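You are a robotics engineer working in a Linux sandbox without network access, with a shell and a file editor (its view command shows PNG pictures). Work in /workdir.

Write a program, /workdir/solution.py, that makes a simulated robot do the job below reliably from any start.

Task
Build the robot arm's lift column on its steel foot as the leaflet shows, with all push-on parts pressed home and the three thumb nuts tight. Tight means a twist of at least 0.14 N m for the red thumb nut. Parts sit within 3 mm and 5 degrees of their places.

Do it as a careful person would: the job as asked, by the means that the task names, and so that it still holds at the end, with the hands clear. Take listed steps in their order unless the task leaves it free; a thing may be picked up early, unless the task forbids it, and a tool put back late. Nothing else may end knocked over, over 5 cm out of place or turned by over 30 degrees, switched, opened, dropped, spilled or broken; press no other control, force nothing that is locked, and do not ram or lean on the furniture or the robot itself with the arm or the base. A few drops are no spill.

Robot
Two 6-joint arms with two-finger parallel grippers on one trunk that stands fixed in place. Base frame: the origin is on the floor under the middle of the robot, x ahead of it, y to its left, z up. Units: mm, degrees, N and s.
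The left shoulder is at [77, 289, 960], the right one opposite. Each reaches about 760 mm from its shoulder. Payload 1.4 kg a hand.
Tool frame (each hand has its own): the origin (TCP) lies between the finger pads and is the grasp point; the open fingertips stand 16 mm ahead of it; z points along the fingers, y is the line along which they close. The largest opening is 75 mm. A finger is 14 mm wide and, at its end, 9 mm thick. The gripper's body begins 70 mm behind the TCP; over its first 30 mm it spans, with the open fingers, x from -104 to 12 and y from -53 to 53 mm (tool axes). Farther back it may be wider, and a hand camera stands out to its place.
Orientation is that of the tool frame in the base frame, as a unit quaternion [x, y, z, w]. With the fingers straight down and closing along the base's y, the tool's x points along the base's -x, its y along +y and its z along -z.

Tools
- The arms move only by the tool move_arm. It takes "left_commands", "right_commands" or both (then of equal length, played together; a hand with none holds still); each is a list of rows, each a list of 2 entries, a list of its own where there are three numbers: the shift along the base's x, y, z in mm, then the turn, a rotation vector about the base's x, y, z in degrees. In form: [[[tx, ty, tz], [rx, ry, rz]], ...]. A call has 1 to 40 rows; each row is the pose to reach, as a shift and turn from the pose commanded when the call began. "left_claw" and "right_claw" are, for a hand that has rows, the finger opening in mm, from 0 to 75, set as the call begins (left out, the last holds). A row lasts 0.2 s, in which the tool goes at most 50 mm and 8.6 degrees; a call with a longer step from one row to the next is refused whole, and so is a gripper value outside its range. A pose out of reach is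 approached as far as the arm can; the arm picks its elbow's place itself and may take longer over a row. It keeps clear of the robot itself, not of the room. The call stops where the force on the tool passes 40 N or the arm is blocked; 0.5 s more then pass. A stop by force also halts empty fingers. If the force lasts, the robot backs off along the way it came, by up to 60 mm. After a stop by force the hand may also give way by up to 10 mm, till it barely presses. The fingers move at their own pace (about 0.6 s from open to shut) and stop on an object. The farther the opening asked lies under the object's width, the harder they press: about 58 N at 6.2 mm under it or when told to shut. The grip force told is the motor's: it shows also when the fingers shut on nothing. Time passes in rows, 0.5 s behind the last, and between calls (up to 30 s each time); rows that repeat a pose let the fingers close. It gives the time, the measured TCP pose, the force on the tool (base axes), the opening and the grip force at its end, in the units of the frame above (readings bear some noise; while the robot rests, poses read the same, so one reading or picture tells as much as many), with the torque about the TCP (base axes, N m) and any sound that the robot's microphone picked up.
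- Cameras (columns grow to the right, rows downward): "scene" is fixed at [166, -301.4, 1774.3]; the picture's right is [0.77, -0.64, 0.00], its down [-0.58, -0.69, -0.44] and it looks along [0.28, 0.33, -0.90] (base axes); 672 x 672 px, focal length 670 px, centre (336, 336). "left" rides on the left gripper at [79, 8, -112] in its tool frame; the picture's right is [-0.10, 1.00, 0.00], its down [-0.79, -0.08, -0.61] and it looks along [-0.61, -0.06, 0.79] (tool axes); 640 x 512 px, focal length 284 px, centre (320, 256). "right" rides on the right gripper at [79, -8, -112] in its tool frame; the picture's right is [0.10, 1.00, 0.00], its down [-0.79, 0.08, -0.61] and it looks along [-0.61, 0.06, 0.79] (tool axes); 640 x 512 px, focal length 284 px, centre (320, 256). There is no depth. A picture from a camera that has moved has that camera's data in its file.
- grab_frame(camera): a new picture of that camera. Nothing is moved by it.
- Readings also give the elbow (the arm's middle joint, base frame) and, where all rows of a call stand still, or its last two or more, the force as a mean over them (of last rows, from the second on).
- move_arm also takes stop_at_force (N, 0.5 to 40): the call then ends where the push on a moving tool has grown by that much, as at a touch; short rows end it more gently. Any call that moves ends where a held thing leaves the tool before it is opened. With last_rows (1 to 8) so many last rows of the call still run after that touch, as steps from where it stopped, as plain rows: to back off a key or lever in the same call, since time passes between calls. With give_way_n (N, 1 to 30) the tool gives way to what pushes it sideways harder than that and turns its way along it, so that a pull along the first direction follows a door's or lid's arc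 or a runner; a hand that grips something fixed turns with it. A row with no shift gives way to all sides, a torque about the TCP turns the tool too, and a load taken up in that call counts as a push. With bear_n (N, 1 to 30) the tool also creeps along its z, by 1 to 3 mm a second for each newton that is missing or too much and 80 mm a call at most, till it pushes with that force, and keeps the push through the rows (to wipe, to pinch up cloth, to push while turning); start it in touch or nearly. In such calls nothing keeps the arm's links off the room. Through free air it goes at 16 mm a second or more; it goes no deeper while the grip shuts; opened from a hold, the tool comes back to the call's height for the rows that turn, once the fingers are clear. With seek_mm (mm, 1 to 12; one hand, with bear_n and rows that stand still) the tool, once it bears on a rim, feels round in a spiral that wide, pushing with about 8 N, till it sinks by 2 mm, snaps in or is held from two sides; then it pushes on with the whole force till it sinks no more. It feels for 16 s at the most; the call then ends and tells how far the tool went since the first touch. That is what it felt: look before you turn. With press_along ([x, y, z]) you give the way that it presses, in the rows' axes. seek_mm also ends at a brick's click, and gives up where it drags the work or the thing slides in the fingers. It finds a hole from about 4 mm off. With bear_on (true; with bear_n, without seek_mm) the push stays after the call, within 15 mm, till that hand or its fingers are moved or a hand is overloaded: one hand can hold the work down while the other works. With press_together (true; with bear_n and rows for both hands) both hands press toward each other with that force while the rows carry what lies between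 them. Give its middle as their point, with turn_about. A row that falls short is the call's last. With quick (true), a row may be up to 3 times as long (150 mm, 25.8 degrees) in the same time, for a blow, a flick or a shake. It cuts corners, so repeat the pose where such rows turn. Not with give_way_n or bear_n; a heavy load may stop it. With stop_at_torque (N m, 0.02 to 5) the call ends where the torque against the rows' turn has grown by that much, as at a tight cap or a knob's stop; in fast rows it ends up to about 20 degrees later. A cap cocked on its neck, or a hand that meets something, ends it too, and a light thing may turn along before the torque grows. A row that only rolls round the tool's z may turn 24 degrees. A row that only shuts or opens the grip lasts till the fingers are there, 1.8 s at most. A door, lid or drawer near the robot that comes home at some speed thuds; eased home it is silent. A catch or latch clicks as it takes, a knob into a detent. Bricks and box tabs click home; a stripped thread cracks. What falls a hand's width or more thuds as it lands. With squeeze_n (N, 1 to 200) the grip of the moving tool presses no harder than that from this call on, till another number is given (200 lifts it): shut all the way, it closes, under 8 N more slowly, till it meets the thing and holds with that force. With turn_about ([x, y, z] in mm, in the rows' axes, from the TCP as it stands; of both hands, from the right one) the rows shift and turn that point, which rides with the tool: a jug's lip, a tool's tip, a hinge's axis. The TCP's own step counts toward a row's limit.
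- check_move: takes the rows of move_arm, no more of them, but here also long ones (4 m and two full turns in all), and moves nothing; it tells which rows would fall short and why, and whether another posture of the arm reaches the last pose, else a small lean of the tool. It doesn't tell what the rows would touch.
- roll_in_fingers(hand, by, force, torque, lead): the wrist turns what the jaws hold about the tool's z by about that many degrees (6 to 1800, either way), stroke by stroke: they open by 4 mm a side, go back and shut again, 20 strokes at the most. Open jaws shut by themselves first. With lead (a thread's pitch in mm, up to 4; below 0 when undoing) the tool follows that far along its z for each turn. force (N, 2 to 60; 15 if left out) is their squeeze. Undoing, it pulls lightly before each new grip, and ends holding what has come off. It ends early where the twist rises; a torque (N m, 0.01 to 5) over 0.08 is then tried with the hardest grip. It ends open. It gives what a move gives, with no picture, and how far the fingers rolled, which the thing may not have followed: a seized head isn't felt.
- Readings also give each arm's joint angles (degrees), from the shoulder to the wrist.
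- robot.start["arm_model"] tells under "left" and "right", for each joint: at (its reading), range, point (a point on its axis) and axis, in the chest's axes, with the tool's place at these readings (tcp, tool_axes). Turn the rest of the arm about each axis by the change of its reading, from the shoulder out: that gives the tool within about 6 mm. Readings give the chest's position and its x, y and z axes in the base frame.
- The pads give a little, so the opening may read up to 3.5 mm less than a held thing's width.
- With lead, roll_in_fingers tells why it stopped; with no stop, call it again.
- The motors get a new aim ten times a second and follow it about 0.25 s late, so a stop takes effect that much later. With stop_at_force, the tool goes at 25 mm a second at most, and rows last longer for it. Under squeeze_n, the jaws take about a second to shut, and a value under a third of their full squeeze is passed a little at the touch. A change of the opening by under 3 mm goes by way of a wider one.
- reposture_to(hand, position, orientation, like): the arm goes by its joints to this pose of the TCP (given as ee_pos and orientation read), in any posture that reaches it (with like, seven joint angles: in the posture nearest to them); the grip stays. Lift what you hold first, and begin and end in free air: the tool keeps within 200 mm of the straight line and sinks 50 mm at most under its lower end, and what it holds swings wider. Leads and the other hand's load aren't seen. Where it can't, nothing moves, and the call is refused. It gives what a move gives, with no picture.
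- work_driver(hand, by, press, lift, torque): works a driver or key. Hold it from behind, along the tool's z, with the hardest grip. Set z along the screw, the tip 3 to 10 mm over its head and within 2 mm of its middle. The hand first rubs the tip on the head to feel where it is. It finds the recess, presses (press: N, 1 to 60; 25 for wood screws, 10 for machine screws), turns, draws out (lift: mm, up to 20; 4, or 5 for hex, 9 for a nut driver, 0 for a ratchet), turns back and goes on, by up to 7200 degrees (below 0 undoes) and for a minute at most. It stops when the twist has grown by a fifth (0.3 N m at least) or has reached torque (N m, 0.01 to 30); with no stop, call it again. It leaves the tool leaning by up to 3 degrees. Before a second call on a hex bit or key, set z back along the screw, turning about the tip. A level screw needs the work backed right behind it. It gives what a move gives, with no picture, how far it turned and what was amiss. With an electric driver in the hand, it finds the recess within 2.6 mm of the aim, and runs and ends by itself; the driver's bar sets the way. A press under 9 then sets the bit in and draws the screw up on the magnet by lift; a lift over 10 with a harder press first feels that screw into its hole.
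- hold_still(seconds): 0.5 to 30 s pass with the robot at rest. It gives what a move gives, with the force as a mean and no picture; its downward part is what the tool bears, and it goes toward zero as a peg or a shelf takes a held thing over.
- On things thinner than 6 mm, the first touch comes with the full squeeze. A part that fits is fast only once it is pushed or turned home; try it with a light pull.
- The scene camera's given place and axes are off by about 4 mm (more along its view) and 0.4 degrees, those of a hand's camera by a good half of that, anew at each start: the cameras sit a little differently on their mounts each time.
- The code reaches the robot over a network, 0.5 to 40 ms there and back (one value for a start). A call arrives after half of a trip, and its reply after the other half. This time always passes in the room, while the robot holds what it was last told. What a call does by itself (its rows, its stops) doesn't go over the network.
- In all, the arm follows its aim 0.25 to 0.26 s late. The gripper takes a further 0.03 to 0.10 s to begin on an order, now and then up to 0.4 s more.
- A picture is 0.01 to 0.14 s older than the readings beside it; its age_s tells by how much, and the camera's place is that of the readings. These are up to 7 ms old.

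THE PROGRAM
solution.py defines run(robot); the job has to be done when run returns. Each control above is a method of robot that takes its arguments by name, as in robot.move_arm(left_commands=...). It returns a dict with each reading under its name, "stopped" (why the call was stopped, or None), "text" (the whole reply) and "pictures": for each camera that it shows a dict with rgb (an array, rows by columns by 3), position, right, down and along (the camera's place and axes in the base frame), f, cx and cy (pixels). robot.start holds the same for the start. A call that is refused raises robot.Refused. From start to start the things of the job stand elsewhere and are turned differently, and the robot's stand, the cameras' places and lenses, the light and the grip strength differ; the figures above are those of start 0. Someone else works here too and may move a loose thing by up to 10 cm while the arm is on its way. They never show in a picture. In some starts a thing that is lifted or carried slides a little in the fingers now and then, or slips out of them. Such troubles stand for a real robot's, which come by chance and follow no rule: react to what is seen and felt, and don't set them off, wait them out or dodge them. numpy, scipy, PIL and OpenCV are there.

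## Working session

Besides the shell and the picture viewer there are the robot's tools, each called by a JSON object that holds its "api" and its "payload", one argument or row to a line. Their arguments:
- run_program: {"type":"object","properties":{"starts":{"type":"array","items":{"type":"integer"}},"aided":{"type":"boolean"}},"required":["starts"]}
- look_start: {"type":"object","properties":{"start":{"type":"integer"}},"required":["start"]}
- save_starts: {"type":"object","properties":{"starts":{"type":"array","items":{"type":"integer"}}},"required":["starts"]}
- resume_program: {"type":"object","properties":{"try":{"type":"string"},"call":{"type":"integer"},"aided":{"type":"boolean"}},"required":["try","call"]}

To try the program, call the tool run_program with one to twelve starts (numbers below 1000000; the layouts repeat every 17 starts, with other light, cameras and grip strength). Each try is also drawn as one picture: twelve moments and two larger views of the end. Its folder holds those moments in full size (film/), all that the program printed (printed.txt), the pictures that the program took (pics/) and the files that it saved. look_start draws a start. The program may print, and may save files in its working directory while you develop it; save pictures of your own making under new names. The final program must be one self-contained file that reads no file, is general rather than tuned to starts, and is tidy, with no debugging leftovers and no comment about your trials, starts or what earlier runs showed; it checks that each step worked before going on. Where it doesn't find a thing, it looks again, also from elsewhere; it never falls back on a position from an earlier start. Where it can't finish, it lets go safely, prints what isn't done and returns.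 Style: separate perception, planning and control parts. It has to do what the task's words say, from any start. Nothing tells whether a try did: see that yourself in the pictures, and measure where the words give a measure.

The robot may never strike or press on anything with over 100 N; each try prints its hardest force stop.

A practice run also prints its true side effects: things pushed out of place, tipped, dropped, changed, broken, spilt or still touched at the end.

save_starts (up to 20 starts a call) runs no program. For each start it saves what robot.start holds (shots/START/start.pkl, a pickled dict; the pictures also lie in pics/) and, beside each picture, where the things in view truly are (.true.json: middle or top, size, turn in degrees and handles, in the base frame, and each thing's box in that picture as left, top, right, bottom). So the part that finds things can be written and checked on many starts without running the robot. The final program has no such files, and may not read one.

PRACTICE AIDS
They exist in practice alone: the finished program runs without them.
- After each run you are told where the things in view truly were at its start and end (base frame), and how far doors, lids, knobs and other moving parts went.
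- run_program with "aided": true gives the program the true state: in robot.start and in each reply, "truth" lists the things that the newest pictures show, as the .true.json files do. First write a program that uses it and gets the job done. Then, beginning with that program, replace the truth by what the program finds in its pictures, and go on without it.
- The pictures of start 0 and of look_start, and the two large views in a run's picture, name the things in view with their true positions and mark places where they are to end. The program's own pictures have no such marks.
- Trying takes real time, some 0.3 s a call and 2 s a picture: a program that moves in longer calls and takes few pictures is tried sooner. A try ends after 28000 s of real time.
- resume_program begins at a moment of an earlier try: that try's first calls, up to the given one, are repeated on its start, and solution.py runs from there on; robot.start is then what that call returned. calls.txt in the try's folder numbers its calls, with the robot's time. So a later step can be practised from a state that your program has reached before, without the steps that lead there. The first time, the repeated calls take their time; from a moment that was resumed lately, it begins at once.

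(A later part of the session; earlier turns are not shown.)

```bash
cd /workdir; cat src/48* src/49* src/50* src/55* src/58*
```

```text
class Bench:
    """What is known of the work place: the foot, what is built on it, and what lies around."""

    def __init__(self):
        self.stand = None
        self.built = []
        self.loose = []
        self.fixtures = []
        self.unseen = [(UNSEEN, pose((0, 0, TABLE)))]
        self.mat = None

    @property
    def foot(self):
        return self.stand.pose

    def bodies(self, without=None):
        return ([(shape, self.foot @ local) for shape, local in self.built] + self.fixtures
                + [(thing.kind.shape, thing.pose) for thing in self.loose if thing is not without])

    def blockers(self, without=None):
        return [(shape, T, 0.5) for shape, T in self.bodies(without)]

    def terrain(self, without=None, points=np.zeros((0, 3))):
        sway = [(SPINDLE_SWAY, thing.pose) for thing in self.loose if thing.kind is SPINDLE and thing is not without]
        return Terrain(self.bodies(without) + sway + self.unseen, points)

    def free_spots(self, thing):
        """Places on the mat where a thing would be clear of all else."""
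        radius = thing.kind.radius
        spots = grid(*(np.arange(low + radius + 8, high - radius - 8, 24) for low, high in self.mat.T), [TABLE])
        spots = np.vstack([spots, [*thing.pose[:2, 3], TABLE]])
        disc = np.vstack([ring_points(r, 0.5, int(r) + 1) for r in np.arange(radius, 0, -8)])
        return spots[self.terrain(thing).room(spots[:, None] + disc, 0) >= 13]
def anchor(view, bench, place, others=()):
    """Corrects a view's pose by the column's edges, above all by those near a place."""
    pivot = pose(apply(inv(bench.foot), [place])[0])
    start = swing_search(view, bench.built, bench.foot, 2, others)
    result = fit([view], bench.built, start, [3, 3, 3, 0.6, 0.6, 0.6], bench.foot, others, pivot=pivot, near=70)
    if result.quality > 0.3:
        view.set_tool(bench.foot @ inv(result.pose) @ view.tool)
    anchor.quality = result.quality  #dev


def refit_foot(view, bench):
    """Fits the column, which may have been shifted and turned a little on the table."""
    steps = np.arange(-24, 25, 3)
    guesses = nudge(bench.foot, grid(steps, steps, [0], [0], [0], steps[2:-2] / 1.5))
    start = guesses[edge_scores(view, bench.built, bench.foot, guesses, most=200).argmax()]
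    fits = [fit([view], bench.built, T, [10, 10, 2, 0.5, 0.5, 4], reaches=(6, 4, 3, 2, 1.5)) for T in (bench.foot, start)]
    return fits[int(fits[1].quality > fits[0].quality + 0.05)]


def squared_up(place, planned, point):
    """A part's pose in the tool frame once the pads have centred a point of it and set it square to them."""
    R = turn(turn_vector(place[:3, :3] @ planned[:3, :3].T) * [0, 1, 0]) @ planned[:3, :3]
    return pose(apply(place, [point])[0] * [1, 0, 1] - R @ point, R)


SLIDES = np.insert(grid(np.arange(-8, 8.1), [0], np.arange(-8, 8.1), [0], np.arange(-16, 17, 4)), 5, 0, axis=1)


def fit_held(views, bench, kind, gripped, swivel):
    """The fit of a held part, given its pose in the tool frame as it was gripped, and whether it has
    slid since. The first view is the holding hand's own; a second tells how far from that the part is.
    Only of a large part do the pictures tell whether it has tipped between the pads."""
    bodies, others, hold = alone(kind.shape), bench.blockers(), inv(gripped)
    expected, pads = views[0].tool @ gripped, hinge(2, yaw_of(hold) + 180, apply(hold, [(0, 0, 10)])[0])

    def match(start, spread):
        spread = np.array([*spread, swivel if kind.symmetry else 1e-3])
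        result = fit(views[:1], bodies, start, spread, None, others, (7, 5, 4, 3, 2, 1.5), pads)
        if len(views) > 1:
            ray, steps = result.pose[:3, 3] - views[0].camera[:3, 3], np.arange(-7, 7.1, 0.5)
            guesses = pose(steps[:, None] * ray / np.linalg.norm(ray)) @ result.pose
            scores = edge_scores(views[1], bodies, result.pose, guesses, others) * (1 - steps ** 2 / 200)
            result = fit(views, bodies, guesses[scores.argmax()], spread, start, others, (3, 2, 2, 1.5), pads)
        return result

    firm = match(expected, (1.5, 0.8, 2, 0.4, 0.7))
    large = max(kind.radius, kind.height) > 33
    slides = SLIDES[large | (SLIDES[:, 4] == 0)]
    guesses = nudge(expected @ pads, slides) @ inv(pads)
    scores = sum(edge_scores(view, bodies, firm.pose, guesses, others, 150) for view in views)
    scores *= 1 - (slides ** 2 / [900, 1, 900, 1, 3000, 1]).sum(1)
    slid = match(guesses[scores.argmax()], (2, 0.8, 2, 0.4, 3 if large else 0.7))
    log("held", firm.quality, gap(expected @ pads, firm.pose @ pads), "slid", slid.quality, gap(expected @ pads, slid.pose @ pads))  #dev
    return (slid, True) if slid.quality > firm.quality + 0.07 else (firm, False)


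def height_on_column(views, bench, kind, goal):
    """How far above its goal a part is seen, and how surely."""
    others, bodies, best = bench.blockers(), alone(kind.shape), (-1, 0)
    for start in np.arange(4, kind.entry + 10, 10):
        heights = start + np.arange(-5, 5, 0.7)
        T, guesses = raised(goal, start), raised(goal, heights)
        scores = sum(edge_scores(view, bodies, T, guesses, others) + 0.6 * colour_scores(view, kind, T, guesses, others)
                     for view in views)
        best = max(best, (scores.max(), heights[scores.argmax()]))
    spread = [1, 1, 2, 1, 1, 1.5 if kind.symmetry else 1e-3]
    result = fit(views, bodies, raised(goal, best[1]), spread, others=others, reaches=(3, 2, 2, 1.5))
    colour = max(colour_scores(view, kind, result.pose, result.pose[None], others)[0] for view in views)
    log("on column", best[1], gap(goal, result.pose), result.quality, colour, result.edges)  #dev
    return result.pose[2, 3] - goal[2, 3], np.sqrt(result.quality * colour)
# ======================================================================================
# Planning: free space and paths
# ======================================================================================

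CELL = 2.0
MAP_CORNER, MAP_SIZE = np.array([-100, -800]), (520, 800)
MARGINS = np.array([0, 2, 4, 6, 9, 13, 18, 24])
ROOMY = 18


def cell_of(points):
    x, y = (((points[..., k] - MAP_CORNER[k]) / CELL + 0.5).astype(np.int32).clip(0, MAP_SIZE[k] - 1) for k in (0, 1))
    return x * MAP_SIZE[1] + y


class Terrain:
    """Height maps of bodies, given as (shape, pose), and of further points, grown by each of the margins."""

    def __init__(self, bodies, points=np.zeros((0, 3))):
        height = np.full(MAP_SIZE, TABLE, np.float32)
        solids = [apply(T, solid) for shape, T in [(PLATFORM_ZONE, np.eye(4)), *bodies] for solid in shape.pieces]
        for corners in sorted(solids, key=lambda corners: corners[:, 2].max()):
            outline = np.round((corners[:, :2] - MAP_CORNER) / CELL * 8).astype(np.int32)[:, ::-1].copy()
            cv2.fillConvexPoly(height, cv2.convexHull(outline), max(corners[:, 2].max(), TABLE), shift=3)
        if len(points):
            tops = np.zeros(MAP_SIZE, np.float32)
            np.maximum.at(tops.ravel(), cell_of(points), points[:, 2].astype(np.float32))
            height = np.maximum(height, cv2.dilate(tops, np.ones((15, 15), np.uint8)))
        self.levels = []
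        for margin in MARGINS:
            r = int(np.ceil(margin / CELL))
            near = np.hypot(*np.mgrid[-r:r + 1, -r:r + 1]) <= margin / CELL + 0.3
            self.levels.append(cv2.dilate(height, near.astype(np.uint8)).ravel())

    def room(self, points, overhead):
        """For each set of points (n, p, 3), the greatest margin that they keep (-1: they collide).
        overhead is the share of the margin that each point must also keep upward."""
        cells, z = cell_of(points), points[..., 2]
        overhead = np.broadcast_to(overhead, z.shape)
        room = np.full(len(points), MARGINS[-1])
        owner = np.broadcast_to(np.arange(len(points))[:, None], z.shape)
        for level, margin, less in zip(self.levels[::-1], MARGINS[::-1], [*MARGINS[-2::-1], -1]):
            hit = z - overhead * margin < level[cells]
            cells, z, overhead, owner = cells[hit], z[hit], overhead[hit], owner[hit]
            room[owner] = less
        return room


def arm_room(terrain, side, q, opening, load=None, at_work=False):
    """The margin that an arm keeps at each of the postures q, with load (points, tool frame) in
    its hand. At work, the finger tips may come right down to what lies under them."""
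    q = np.reshape(q, (-1, 6))
    hand = hand_points(side, round(opening))[::1 if at_work else 3]
    load = np.zeros((0, 3)) if load is None else load
    overhead = np.ones(len(hand) + len(load) + len(WRIST_POINTS) + len(FOREARM_POINTS))
    if at_work:
        overhead[:len(hand) + len(load)] = np.r_[np.clip(-hand[:, 2] / 60, 0, 0.7), np.zeros(len(load))]
    return np.concatenate([terrain.room(arm_points(side, batch, np.vstack([hand, load])), overhead)
                           for batch in np.array_split(q, len(q) // 40 + 1)])


JOINT_TRAVEL = np.array([9.0, 9, 7, 4.5, 3.5, 2.5])


def joint_line(a, b, step=14.0):
    n = int(np.linalg.norm((b - a) * JOINT_TRAVEL) / step) + 1
    return a + np.arange(1, n + 1)[:, None] / n * (b - a)


def find_path(terrain, arm, start, goal, opening, load=None):
    """Postures that lead from start to goal through free air, or None."""
    side, ends = arm.side, np.array([start, goal])
    end_room = arm_room(terrain, side, ends, opening, load)

    def free(q):
        away = np.linalg.norm((q[:, None] - ends) * JOINT_TRAVEL, axis=2)
        needed = np.minimum((end_room * 0.6 + 0.12 * (away - 30).clip(0)).min(1), ROOMY)
        return arm_room(terrain, side, q, opening, load) >= needed

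    def joined(a, b):
        way = joint_line(a, b)
        return free(way[len(way) // 2::6]).all() and free(way).all()

    if joined(start, goal):
        return joint_line(start, goal)
    chance = np.random.default_rng(0)
    trees = [[[start]], [[goal]]]
    for attempt in range(60):
        around = ends[0] + chance.uniform(0, 1, (12, 1)) ** 2 * (ends[1] - ends[0]) if attempt % 2 else \
            ends[1] + chance.uniform(0, 1, (12, 1)) ** 2 * (ends[0] - ends[1])
        places = forward(side, around + chance.normal(0, 4 + attempt / 2, (12, 6)))
        vias, slack = arm.solve(raised(places, chance.uniform(0, 200, 12)))
        vias = vias[slack > 0]
        for via in vias[free(vias)] if len(vias) else ():
            routes = []
            for tree in trees:
                nearest = sorted(tree, key=lambda route: np.linalg.norm((route[-1] - via) * JOINT_TRAVEL))[:2]
                route = next((route + [via] for route in [tree[0], *nearest][:len(tree)] if joined(route[-1], via)), None)
                if route:
                    tree.append(route)
                    routes.append(route)
            if len(routes) == 2:
                route = routes[0] + routes[1][-2::-1]
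                return np.vstack([joint_line(a, b) for a, b in zip(route, route[1:])])
    return None


# Directions (back, across, up), and the degrees by which the tool tilts for each mm.
WAYS_OUT = [(0, 0, 1, 0), (0, 0, 1, 0.12), (0, 0, 1, 0.25), (0.2, 0, 1, 0.18), (0.4, 0, 1, 0), (1, 0, 1, 0), (1, 0, 0.3, 0),
            (-0.5, 0, 1, 0), (-1, 0, 0.4, 0), (0.4, 0.5, 1, 0), (0.4, -0.5, 1, 0), (1, 0.5, 0.5, 0), (1, -0.5, 0.5, 0)]


def way_out(terrain, arm, T, opening, widest, load=None):
    """Postures on a straight line from the tool pose T out to where there is room to travel
    with the widest opening. Where the wrist needs it, the tool tilts on the way."""
    start = arm.solve(T[None])[0]
    if arm_room(terrain, arm.side, start, widest, load)[0] >= ROOMY:
        return start
    side = np.cross([0, 0, 1], T[:3, 1])
    best = (-np.inf, start)
    for back, across, up, tilting in WAYS_OUT:
        direction = back * side + across * T[:3, 1] + [0, 0, up]
        lengths = np.arange(0, 200, 7.0)
        q, slack = arm.solve(pose(lengths[:, None] * direction / np.linalg.norm(direction)) @ T @ hinge(1, -tilting * lengths))
        q = q[:max(1, np.argmax(np.r_[slack, -1] < 0.5))]
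        open_air = arm_room(terrain, arm.side, q, widest, load)
        q = q[:np.argmax(open_air.clip(None, ROOMY)) + 1]
        room = arm_room(terrain, arm.side, q, opening, load, at_work=True)
        squeezed = (np.maximum.accumulate(room) - room)[room < 9].sum() + 6 * (room[1:] < 0).sum()
        merit = min(open_air.max(), ROOMY) - 1.5 * squeezed - 0.15 * len(q) - 0.5 * (room < 6).sum()
        merit -= 500 * (open_air.max() < 0) + 4 * tilting
        if merit > best[0]:
            best = (merit, q)
        if up == 1 and merit > ROOMY - 2.5:
            break
    return best[1]
# ======================================================================================
# Planning: grasps
# ======================================================================================

TILTS = (-30, -26, -21, -18, -15, -10, -5, 0, 8, 16, 24, 32, 39, 45, 51, 56, 60)
LIFT = 32.0
HOVER = 12.0
PICK_SPARE, RELEASE_SPARE = 18.0, 9.0
BEST_MERIT, RELAY_COST = 17.0, 5.0


# hold: the tool's pose in the part's frame; pick_turn: the turn of that frame that makes it so on
# the table; goal: the part's pose at its seat; drop: how far above that it is let go; stroke: how
# far the hand can turn it there.
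Plan = namedtuple("Plan", "merit arm grip tilt hold pick_turn goal drop stroke", defaults=[None] * 6 + [0, 0])


def hold_pose(grip, heading, tilt):
    """The tool's pose in a part's frame, for a grip."""
    T = tool_at((0, 0, 0), heading, tilt)
    pad, *tips = apply(T, [(0, 0, 10), (-6.4, 0, 16), (5.6, 0, 16)])
    return pose(np.subtract(grip.point, [*pad[:2], min(tip[2] for tip in tips)])) @ T


def pick_opening(grip):
    return min(grip.width + PICK_SPARE, OPEN)


def awkwardness(arm, grip, tilt, failed):
    """What speaks against a hold, given the plans that have failed."""
    alike = sum(plan.arm is arm and plan.grip is grip and abs(plan.tilt - tilt) < 12 for plan in failed)
    return grip.drawback + 0.06 * abs(tilt) + 3 * alike


def turns_of(kind):
    """The turns about its axis that leave a part looking the same."""
    return np.arange(0, 360, 360 / (kind.symmetry or 30))


def rate(terrain, arm, tools, rises, opening):
    """How good each tool pose is for working there and at these heights above it (below 0: not at all)."""
    q, slack = arm.solve(raised(tools[:, None], np.asarray(rises, float)))
    slack, merit = slack.min(1), np.full(len(tools), -99.0)
    for k in np.flatnonzero(slack > 2):
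        room = arm_room(terrain, arm.side, q[k, 0], opening, at_work=True)[0]
        if room >= 2:
            room = min(room, arm_room(terrain, arm.side, q[k, 1:], opening, at_work=True).min())
        if room >= 2:
            merit[k] = 20 - 30 / min(room, 13) - 16 / min(slack[k], 16) - 0.012 * np.abs(q[k, 0, 4:]).sum()
    return merit


def holds_of(kind):
    for grip in kind.grips:
        for heading, tilt in product(grip.headings or (0,), TILTS):
            yield grip, tilt, hold_pose(grip, heading, tilt)


def best_pick(terrain, arm, thing, grip, hold):
    """The best way to take a thing with a given hold: its merit and the turn of the thing's frame."""
    turns = turns_of(thing.kind)
    merit = rate(terrain, arm, thing.pose @ hinge(2, turns) @ hold, (0, 15, LIFT + 8), pick_opening(grip))
    return merit.max(), turns[merit.argmax()]


def best_place(terrain, arm, kind, seat, grip, hold):
    """The best way to bring a part to its seat with a given hold: its merit, the part's pose
    there, how far above that it has to be let go, and how far it can be turned."""
    seats = seat @ hinge(2, turns_of(kind))
    top = kind.entry + HOVER + 3
    if kind.joint == "screws":
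        merit = rate(terrain, arm, seats @ hold, (0, top), grip.width + RELEASE_SPARE)
        strokes = turns_of(kind)[3:14]
        merit = np.minimum.accumulate([np.roll(merit, k) for k in range(14)])[3:] - 500 / strokes[:, None]
        length, first = np.unravel_index(merit.argmax(), merit.shape)
        return merit.max(), seats[first], 0, strokes[length]
    best = (-99, seat, 0, 0)
    for drop in kind.drops:
        rises = np.linspace(drop, top, int((top - drop) / 25) + 2)
        merit = rate(terrain, arm, seats @ hold, rises, grip.width + RELEASE_SPARE) - 0.06 * drop
        if merit.max() > best[0]:
            best = (merit.max(), seats[merit.argmax()], drop, 0)
        if merit.max() > 12:
            break
    return best


def plan_transfer(bench, arms, things, seat, failed):
    """The best plan that brings one of these like things to the seat, or to a place on the table
    from where a second plan can. Returns the plan, the thing and whether it leads to the seat."""
    kind, terrain = things[0].kind, bench.terrain()
    places = []
    for arm, (grip, tilt, hold) in product(arms, holds_of(kind)):
        merit, *place = best_place(terrain, arm, kind, seat, grip, hold)
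        if merit > 0:
            places.append(Plan(merit - awkwardness(arm, grip, tilt, failed), arm, grip, tilt, hold, 0, *place))
    places.sort(key=lambda plan: -plan.merit)
    best = (Plan(-50), None, True)
    for thing in things:
        terrain = bench.terrain(without=thing)
        for plan in places:
            if plan.merit + BEST_MERIT <= best[0].merit:
                break
            merit, pick_turn = best_pick(terrain, plan.arm, thing, plan.grip, plan.hold)
            if merit > 0 and plan.merit + merit > best[0].merit:
                best = (plan._replace(merit=plan.merit + merit, pick_turn=pick_turn), thing, True)
    for thing in things:
        if places and best[0].merit < places[0].merit + BEST_MERIT - RELAY_COST * (1 + 3 * thing.relays):
            relay = plan_relay(bench, arms, thing, places, failed)
            if relay and relay.merit > best[0].merit:
                best = (relay, thing, False)
    return best


def plan_relay(bench, arms, thing, places, failed):
    """A plan that sets a thing down where one of the plans in places can take it, or None."""
    kind, terrain = thing.kind, bench.terrain(without=thing)
    spots = bench.free_spots(thing)
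    lying = (pose(spots)[:, None] @ hinge(2, np.arange(0, 360, 20))).reshape(-1, 4, 4)
    way = np.linalg.norm(lying[:, :2, 3] - thing.pose[:2, 3], axis=1)
    picks = []
    for arm, (grip, tilt, hold) in product(arms, holds_of(kind)):
        merit, pick_turn = best_pick(terrain, arm, thing, grip, hold)
        if merit > 0:
            picks.append(Plan(merit - awkwardness(arm, grip, tilt, failed), arm, grip, tilt, hold, pick_turn))
    picks.sort(key=lambda plan: -plan.merit)
    turns, best = hinge(2, turns_of(kind)), None
    for second in places[:8]:
        slack = second.arm.solve(raised((lying @ second.hold)[:, None], np.array([0, LIFT + 8])))[1].min(1)
        near = [k for k in np.argsort(way - 25 * slack.clip(None, 14))[:150] if slack[k] > 6]
        ratings = rate(terrain, second.arm, lying[near] @ second.hold, (0, 15, LIFT + 8), pick_opening(second.grip))
        for k in np.argsort(-ratings.round(), kind="stable")[:10]:
            for first in picks[:25] if ratings[k] > 8 else ():
                bound = second.merit + min(ratings[k], first.merit) - RELAY_COST
                if best and bound <= best.merit + 0.5:
                    break
                goals = lying[near[k]] @ turns
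                merit = rate(terrain, first.arm, goals @ first.hold, (0, 15, LIFT + 8), pick_opening(first.grip))
                total = min(bound, second.merit + merit.max() - RELAY_COST)
                if merit.max() > 0 and (not best or total > best.merit):
                    best = first._replace(merit=total, goal=goals[merit.argmax()])
    return best
# ======================================================================================
# Planning: where to look from
# ======================================================================================

def viewpoint(arm, target, azimuth, elevation, distance, above=12, aside=0):
    """Tool poses whose camera looks at target along azimuth and elevation (downward), and has it
    about so many degrees above and aside of the picture's middle."""
    T = tool_at((0, 0, 0), azimuth + aside, 52 - elevation + above)
    sight = (hinge(2, azimuth) @ hinge(1, elevation))[..., :3, 0]
    return pose(target - np.asarray(distance)[..., None] * sight - T[..., :3, :3] @ arm.mount()[:3, 3], T[..., :3, :3])


def bearing_from(arm, place):
    way = np.subtract(place[:2], shoulder(arm.side)[:2])
    return np.degrees(np.arctan2(way[1], way[0]))


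def overlook(terrain, arm, target, nearest=170, swing=0):
    """The tool pose that gives a near and steep view of target, looking about so many degrees
    aside of the way from the shoulder; or None."""
    options = grid(np.arange(-60, 61, 20), (85, 75, 63, 52, 42, 32), nearest * 1.13 ** np.arange(9), (5, 15, 25))
    turned, elevation, distance, above = options.T
    tools = viewpoint(arm, target, bearing_from(arm, target) + swing + turned, elevation, distance, above)
    cost = distance / np.sin(np.radians(elevation)) * (1 + abs(turned) / 400 + abs(above - 25) / 100)
    q, slack = arm.solve(tools)
    order = [k for k in np.argsort(cost) if slack[k] > 5]
    for batch in np.array_split(order, len(order) // 20 + 1) if order else ():
        roomy = arm_room(terrain, arm.side, q[batch], OPEN) > ROOMY
        if roomy.any():
            return tools[batch[roomy.argmax()]]
    return None


def vantage(terrain, arm, kind, part, blockers, eye):
    """The tool pose from which an arm's camera best tells how far from eye a part is, or None."""
    target = apply(part, [(0, 0, min(kind.height / 2, 12))])[0]
    depth = (target - eye) / np.linalg.norm(target - eye)
    options = grid(np.arange(-160, 161, 20), (14, 28, 44, 60), (170, 210, 260, 330), (0, 20), (-24, 0, 24))
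    tools = viewpoint(arm, target, *options.T)
    q, slack = arm.solve(tools)
    options, tools, q = options[slack > 5], tools[slack > 5], q[slack > 5]
    roomy = arm_room(terrain, arm.side, q, OPEN) >= ROOMY if len(q) else []
    best, tried = (0, None), set()
    for option, T in sorted(zip(options[roomy].tolist(), tools[roomy]), key=lambda pair: (pair[0][2], abs(pair[0][4]))):
        if tuple(option[:2]) not in tried:
            tried.add(tuple(option[:2]))
            view = View(arm.robot.start["pictures"][arm.name], T @ arm.mount(), [(hand_shape(OPEN), T, 3)])
            points, _, normals = view.outline(alone(kind.shape), part, blockers)
            pull = view.leverage(part, points, normals)[:, :3] @ part[:3, :3].T @ depth
            merit = pull @ pull / (len(pull) + 60)
            if merit > best[0] and len(pull) > 12:
                best = (merit, T)
    log("vantage", best[0], len(tried))  #dev
    return best[1]
```

```bash
cd /workdir; cat src/70* src/75* src/80*
```

```text
# ======================================================================================
# Control: the arms
# ======================================================================================

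class Trouble(Exception):
    """A step didn't go as planned; it may be tried again."""


class Slipped(Trouble):
    """The held part has left the hand, above this place."""

    def __init__(self, place):
        super().__init__("it slipped out of the fingers")
        self.place = place


class Failure(Exception):
    """A step can't be done."""


@dataclass
class Load:
    """What a hand holds: the thing as it lay, the grip, and the thing's pose in the tool frame,
    as it was gripped and as it was last seen."""
    thing: Thing
    grip: Grip
    gripped: np.ndarray
    place: np.ndarray


class Arm:
    """One arm. The robot reads and takes poses as its motors have them; this class converts
    between those and true poses by the calibrated errors."""

    def __init__(self, robot, name):
        self.robot, self.name, self.side = robot, name, SIDES[name]
        self.errors = np.zeros(len(ARM_ERROR_SPREAD))
        self.reply = robot.start
        self.aim = self.read_pose
        self.play = 0
        self.load = None
        self.sounds = ""
        picture = robot.start["pictures"][name]
        self.read_mounts = [inv(self.read_pose) @ camera_pose(picture)]
        self.seen_mount = fit_mount(picture, self.read_mounts[0], round(self.opening))[0]

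    def reading(self, what):
        return np.array(self.reply[f"{self.name}_{what}"])

    @property
    def read_pose(self):
        return pose(self.reading("ee_pos"), Rotation.from_quat(self.reading("orientation")).as_matrix())

    @property
    def opening(self):
        return float(self.reading("grip_width"))

    @property
    def pose(self):
        return self.true_pose(inverse(self.side, self.read_pose)[0], self.play, self.errors)

    @property
    def posture(self):
        return inverse(self.side, self.pose)[0]

    @property
    def cargo(self):
        """Points all over what the hand holds, tool frame."""
        return None if self.load is None else apply(self.load.place, self.load.thing.kind.shape.surface)

    def mount(self, errors=None):
        return nudge(self.seen_mount, (self.errors if errors is None else errors)[..., 12:])

    def base_error(self, errors):
        base = pose(shoulder(self.side))
        return nudge(base, errors[..., 6:12]) @ inv(base)

    def true_pose(self, motors, play, errors):
        links = motors + errors[..., :6] + sag(self.side, motors) - [BASE_PLAY * play, 0, 0, 0, 0, 0]
        return self.base_error(errors) @ forward(self.side, links)

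    def motors_for(self, T):
        links, slack = inverse(self.side, inv(self.base_error(self.errors)) @ T)
        motors = links - self.errors[:6] - sag(self.side, links)
        return motors, np.minimum(slack + 5, inverse(self.side, forward(self.side, motors))[1])

    def solve(self, T):
        """The postures for true poses, as the planner sees them, and the slack left at each."""
        q, slack = inverse(self.side, T)
        return q, np.minimum(slack + 1.5, self.motors_for(T)[1])

    def take(self, reply):
        """Notes the reply to a call. Tells why the call was cut short, if it was."""
        self.reply = reply
        self.listen(reply)
        cut = reply["stopped"] or next((str(value) for key, value in reply.items() if "out of reach" in key), None)
        if cut:
            self.aim = self.read_pose
        if self.load and ("left the tool" in str(cut) or not self.grips(self.load.grip.width, 6)):
            place, self.load = (self.pose @ self.load.place)[:3, 3], None
            raise Slipped(place)
        return cut

    def listen(self, reply):
        self.sounds += str(reply.get("heard") or "")

    @property
    def clicked(self):
        return "snap" in self.sounds or "click" in self.sounds

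    def grips(self, width, within=3.5):
        """Whether the shut jaws have something of about this width between them."""
        return abs(self.opening + 1 - width) < within and self.opening > 1.5

    def send(self, aims, claw=None, **options):
        """Runs through poses as the motors have them."""
        if claw is not None:
            options[f"{self.name}_claw"] = float(np.clip(claw, 0, OPEN))
        while len(aims):
            turns = turn_vector(aims[:40, :3, :3] @ self.aim[:3, :3].T)
            n = max(1, np.argmax(np.r_[np.linalg.norm(turns, axis=1), 180] > 165))
            rows = np.stack([aims[:n, :3, 3] - self.aim[:3, 3], turns[:n]], 1)
            try:
                reply = self.robot.move_arm(**{f"{self.name}_commands": rows.round(3).tolist()}, **options)
            except self.robot.Refused as refusal:
                raise Trouble(f"a move was refused: {refusal}") from refusal
            self.aim, aims = aims[n - 1], aims[n:]
            cut = self.take(reply)
            if cut:
                return cut
        return None

    def run(self, poses, pace=35.0, **options):
        """Follows true poses at up to pace mm a row, easing in and out."""
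        motors = self.motors_for(poses)[0]
        held = inverse(self.side, self.read_pose)[0][0] - BASE_PLAY * self.play
        for row in motors:
            if abs(row[0] - held) > 0.1:
                self.play, held = np.sign(row[0] - held), row[0]
            row[0] += BASE_PLAY * self.play
        return self.drive(motors, pace, **options)

    def drive(self, motors, pace, **options):
        """Follows angles of the motors."""
        motors = np.vstack([inverse(self.side, self.aim)[0], motors.clip(*JOINT_RANGE.T)])
        poses = forward(self.side, motors)
        shifts = np.linalg.norm(np.diff(poses[:, :3, 3], axis=0), axis=1)
        turns = np.linalg.norm(turn_vector(poses[1:, :3, :3] @ np.swapaxes(poses[:-1, :3, :3], 1, 2)), axis=1)
        rows = np.r_[0, np.cumsum(np.maximum(shifts, 5 * turns) / pace + 1e-6)]
        n = int(rows[-1]) + 1
        marks = (np.arange(1, n + 1) if n < 3 else np.r_[np.arange(0.5, n), n]) / n * rows[-1]
        return self.send(forward(self.side, np.stack([np.interp(marks, rows, q) for q in motors.T], 1)), **options)

    def trim(self):
        """In free air, moves the noted aim toward the reading, so that the next move makes up for the sag."""
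        lag = gap(self.aim, self.read_pose)
        self.aim = nudge(self.aim, lag * np.interp(np.linalg.norm(lag[:3]), (1, 4), (0.5, 1)))

    def slide(self, T, pace=12.0, **options):
        """Goes straight through free air to the true pose T."""
        cut = self.run(line(self.pose, T), pace, **options)
        self.trim()
        return cut

    def settle(self, T, within=1.0):
        """Goes to T, and makes up for what the soft joints fell short of it."""
        for _ in range(3):
            self.slide(T, 6)
            error = gap(self.pose, T)
            if np.linalg.norm(error[:3]) < within and np.linalg.norm(error[3:]) < 0.7:
                break

    def bear(self, T, force, **options):
        """From a touch at T, pushes straight down with so many newtons."""
        motors = self.motors_for(T)[0] + [BASE_PLAY * self.play, 0, 0, 0, 0, 0]
        return self.drive(motors + overdrive(self.side, motors, (0, 0, -force)), 8, **options)

    def take_hold(self, load):
        """Shuts the jaws; tells whether the load is between them."""
        self.send(self.aim[None], 0, squeeze_n=200)
        tell(self, "shut")  #dev
        self.load = load if self.grips(load.grip.width) else None
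        return self.load is not None

    def let_go(self, opening):
        self.load = None
        self.send(self.aim[None], opening)
        self.trim()

    def look(self):
        reply = self.robot.grab_frame(camera=self.name)
        self.listen(reply)
        picture = reply["pictures"][self.name]
        view = View(picture, camera_pose(picture))
        view.arm, view.opening, view.play, view.read_camera = self, round(self.opening), self.play, view.camera
        if len(self.read_mounts) < 8:
            self.read_mounts.append(inv(self.read_pose) @ view.camera)
        return self.place_view(view)

    def place_view(self, view):
        """Sets a view's pose by the present calibration."""
        first = self.read_mounts[0]
        read_mount = nudge(first, np.mean([gap(first, other) for other in self.read_mounts], 0))
        view.joints = inverse(self.side, view.read_camera @ inv(read_mount))[0]
        view.set_tool(self.true_pose(view.joints, view.play, self.errors))
        return view
class Hands:
    """Both arms at the bench: moves that keep clear of what is on it, and of each other."""

    def __init__(self, arms, bench):
        self.arms, self.bench = arms, bench

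    def partner(self, arm):
        return self.arms[arm is self.arms[0]]

    def terrain(self, arm, sweep=()):
        """What an arm has to keep clear of, with its partner as it stands and at the tool poses of sweep."""
        other = self.partner(arm)
        hand = hand_points(other.side, round(other.opening))[::3]
        hand = hand if other.load is None else np.vstack([hand, other.cargo])
        postures = inverse(other.side, np.array([other.pose, *sweep]))[0]
        return self.bench.terrain(points=arm_points(other.side, postures, hand).reshape(-1, 3))

    def route(self, arm, T, opening):
        """The postures out of where the hand is, through free air, and in to T, each with a pace; or None."""
        terrain, widest = self.terrain(arm), max(arm.opening, opening)
        out = way_out(terrain, arm, arm.pose, arm.opening, widest, arm.cargo)
        back = way_out(terrain, arm, T, opening, widest, arm.cargo)[::-1]
        between = find_path(terrain, arm, out[-1], back[0], widest, arm.cargo)
        return None if between is None else [(out, 18), (between, 30 if arm.load else 38), (back, 16)]

    def travel(self, arm, T, opening=None, first=True):
        """Takes the tool to T, and sets the opening on the way. If need be, the partner makes way."""
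        opening = None if opening is None or abs(opening - arm.opening) < 1 else opening
        legs = self.route(arm, T, opening or arm.opening)
        if legs is None and first:
            self.park(self.partner(arm), first=False)
            legs = self.route(arm, T, opening or arm.opening)
        if legs is None:
            raise Trouble("there is no free way")
        for part, claw in [(legs, None)] if opening is None else [(legs[:1], None), (legs[1:2], opening), (legs[2:], None)]:
            postures = np.vstack([leg for leg, _ in part])
            if len(postures) > 1 or claw is not None:
                pace = np.concatenate([np.full(len(leg), pace) for leg, pace in part])
                cut = arm.run(forward(arm.side, postures), pace, claw=claw)
                arm.trim()
                if cut: tell(arm, "CUT")  #dev
                if cut and np.linalg.norm(gap(arm.pose, forward(arm.side, postures[-1]))[:3]) > 15:
                    raise Trouble(f"the {arm.name} arm was stopped: {cut}")

    def park(self, arm, first=True):
        T = tool_at((270, 470 * arm.side, 1020), 39 * arm.side, 10)
        if np.linalg.norm(arm.pose[:3, 3] - T[:3, 3]) > 30:
            self.travel(arm, T, None if arm.load else OPEN, first)

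    def observe(self, arm, kind, part, sweep=()):
        """Brings the other arm to where it best sees a part, clear of the sweep; returns that arm, or None."""
        other = self.partner(arm)
        blockers = self.bench.blockers() + [(hand_shape(round(arm.opening), arm.side), arm.pose, 1.0)]
        T = vantage(self.terrain(other, sweep), other, kind, part, blockers, (arm.pose @ arm.mount())[:3, 3])
        with suppress(Trouble):
            if T is not None:
                self.travel(other, T, OPEN, first=False)
                return other
        self.park(other, first=False)
        return None
# ======================================================================================
# Control: looking round
# ======================================================================================

OVERVIEW = [(400, 60), (330, 290), (600, 260), (600, 40), (330, -70)]
FOOT_VIEWS = [(45, 45, 280, 12, -15), (20, 25, 260, 12, 10), (-20, 25, 260, 5, -10), (-45, 45, 280, 12, 15), (80, 55, 290, 0, 0)]


class Scout:
    """Finds out where things are, and keeps the arms calibrated by them."""

    def __init__(self, hands):
        self.hands, self.bench, self.views = hands, hands.bench, []

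    def look_from(self, arm, T):
        self.hands.park(self.hands.partner(arm))
        self.hands.travel(arm, T, OPEN)
        return arm.look()

    def look_at(self, target, swing=0, nearest=190, arms=None):
        """A view of target by the nearer arm that can give one, or None."""
        for arm in arms or sorted(self.hands.arms, key=lambda arm: -arm.side * target[1]):
            T = overlook(self.bench.terrain(), arm, np.array(target), nearest, swing)
            if T is not None:
                with suppress(Trouble):
                    return self.look_from(arm, T)
        return None

    def note(self, view, angle=3, reach=9, without=None):
        """Takes the sightings of the foot and of the known things from a view, and calibrates anew."""
        bench = self.bench
        result = match_foot(view, bench.foot, angle, bench.built)
        if result.quality > 0.5 and result.edges > 250:
            sight(view, bench.stand, result.pose)
        for thing in bench.loose:
            others = bench.blockers(thing)
            if thing is not without and view.coarseness(thing.pose) < 1.6 and showing([view], thing.kind, thing.pose, others):
                result = locate(view, thing.kind, thing.pose, reach, 4, others)
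                if result.quality > 0.62:
                    sight(view, thing, result.pose)
        self.views.append(view)

    def calibrate(self):
        calibrate(self.hands.arms, self.views)

    def find_foot(self):
        """Takes an overview from high up, and finds the foot in it."""
        views = []
        for swing in (0, 35, -35):
            fresh = [self.look_at((x, y * arm.side, TABLE), swing, arms=[arm]) for arm in self.hands.arms for x, y in OVERVIEW]
            views += filter(None, fresh)
            for view in filter(None, fresh):
                result = spot_foot(view)
                if result and result.quality > 0.55 and result.edges > 500:
                    self.bench.stand = Thing(STAND, hinge(2, yaw_of(result.pose), (*result.pose[:2, 3], TABLE)))
                    self.bench.built = alone(FOOT)
                    return views
        raise Trouble("the foot can't be found")

    def survey(self):
        bench = self.bench
        overview = self.find_foot()
        for view in overview:
            self.note(view, 8)
        self.calibrate()
        self.map_surroundings(overview)
        wanted = {kind: len(kind.seats) for kind in ORDER}
        doubtful = self.adopt(detect(overview, wanted, bench.bodies(), bench.mat), SURE)
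        self.keep_clear(doubtful, wanted)
        views = list(overview)
        for arm in self.hands.arms[::-1]:
            terrain, bearing = bench.terrain(), bearing_from(arm, bench.foot[:3, 3])
            for swing, *more in FOOT_VIEWS:
                T = viewpoint(arm, bench.foot[:3, 3] + [0, 0, 90], bearing + swing, *more)
                q, slack = arm.solve(T)
                if slack > 4 and arm_room(terrain, arm.side, q, OPEN)[0] > ROOMY:
                    with suppress(Trouble):
                        views.append(self.look_from(arm, T))
                        self.note(views[-1], 4, 14)
            self.calibrate()
        self.gather(wanted, views, doubtful)
        self.map_surroundings(overview)
        bench.fixtures += [(CUP, raised(thing.pose, -SPINDLE.rest)) for thing in bench.loose if thing.kind is SPINDLE]
        for view in views:
            view.fade()

    def follow_foot(self):
        """Makes sure where the foot stands, for work on the column may shift it."""
        bench, steps = self.bench, []
        for look in [arm.look for arm in self.hands.arms] + [lambda: self.look_at(bench.foot[:3, 3])]:
            view = look()
            result = view and refit_foot(view, bench)
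            if result: log("foot", result.quality, result.edges, gap(bench.foot, result.pose), truth_foot(view.arm.robot))  #dev
            if result and result.quality > 0.45 and result.edges > 250:
                steps.append(gap(bench.foot, result.pose) * [1, 1, 0, 0, 0, 1])
                if np.linalg.norm(steps[-1] * [1, 1, 0, 0, 0, 2]) < 3.5:
                    return
            if len(steps) == 2:
                break
        if steps:
            bench.stand = Thing(STAND, nudge(bench.foot, np.mean(steps, 0)))
            log("FOOT MOVED", np.mean(steps, 0))  #dev

    def map_surroundings(self, views):
        self.bench.mat = find_mat(views)
        leaflet, self.beyond = find_surroundings(views, self.bench.mat)
        self.bench.fixtures, self.bench.unseen = [leaflet], [self.beyond]

    def missing(self, wanted):
        counts = {kind: count - sum(thing.kind is kind for thing in self.bench.loose) for kind, count in wanted.items()}
        return {kind: count for kind, count in counts.items() if count > 0}

    def adopt(self, things, least):
        """Takes the things of at least this quality as known, and returns the others."""
        for thing in (thing for thing in things if thing.quality >= least):
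            self.bench.loose.append(thing)
            for view, T in thing.seen:
                sight(view, thing, T)
        self.calibrate()
        return [thing for thing in things if thing.quality < least]

    def keep_clear(self, doubtful, wanted):
        """Makes the arms keep clear of whatever may be one of the things that aren't known yet."""
        missing, table = self.missing(wanted), pose((0, 0, TABLE))
        self.bench.unseen = [self.beyond] + [(thing.kind.shape, thing.pose) for thing in doubtful]
        self.bench.unseen += [(LOW_THINGS, table)] * bool(missing)
        if SPINDLE in missing and not any(thing.kind is SPINDLE for thing in doubtful):
            self.bench.unseen.append((LOW_THINGS, raised(table, 90)))

    def gather(self, wanted, views, doubtful=(), hints=()):
        """Looks on, from near and from several sides, till so many loose things of each kind are known."""
        bench = self.bench
        for attempt, (swing, least) in enumerate(((0, 0.72), (45, 0.62), (-45, 0.55), (0, 0.5))):
            missing = self.missing(wanted)
            if not missing:
                break
            self.keep_clear(doubtful, wanted)
            targets = [*hints, *(thing.pose for thing in doubtful)]
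            allowed = open_ground(bench.bodies() + [(thing.kind.shape, thing.pose) for thing in doubtful], bench.mat)
            for kind, count in missing.items():
                if views and sum(thing.kind is kind and thing.quality > 0.58 for thing in doubtful) < count:
                    targets += colour_peaks(views, kind, count + 1, allowed)
            if attempt == 2:
                targets += list(pose(grid(*(np.linspace(low + 50, high - 50, 4) for low, high in bench.mat.T), [TABLE])))
            fresh = []
            for T in sorted(targets, key=lambda T: T[1, 3]):
                if not any(view.coarseness(T) < 0.95 for view in showing(fresh, BUSH, T, bench.blockers())):
                    fresh += filter(None, [self.look_at(T[:3, 3], swing)])
            for view in fresh:
                self.note(view, 3, 12)
            self.calibrate()
            views += fresh
            doubtful = self.adopt(detect(views, missing, bench.bodies(), bench.mat), least)
        self.bench.unseen = [self.beyond]
```

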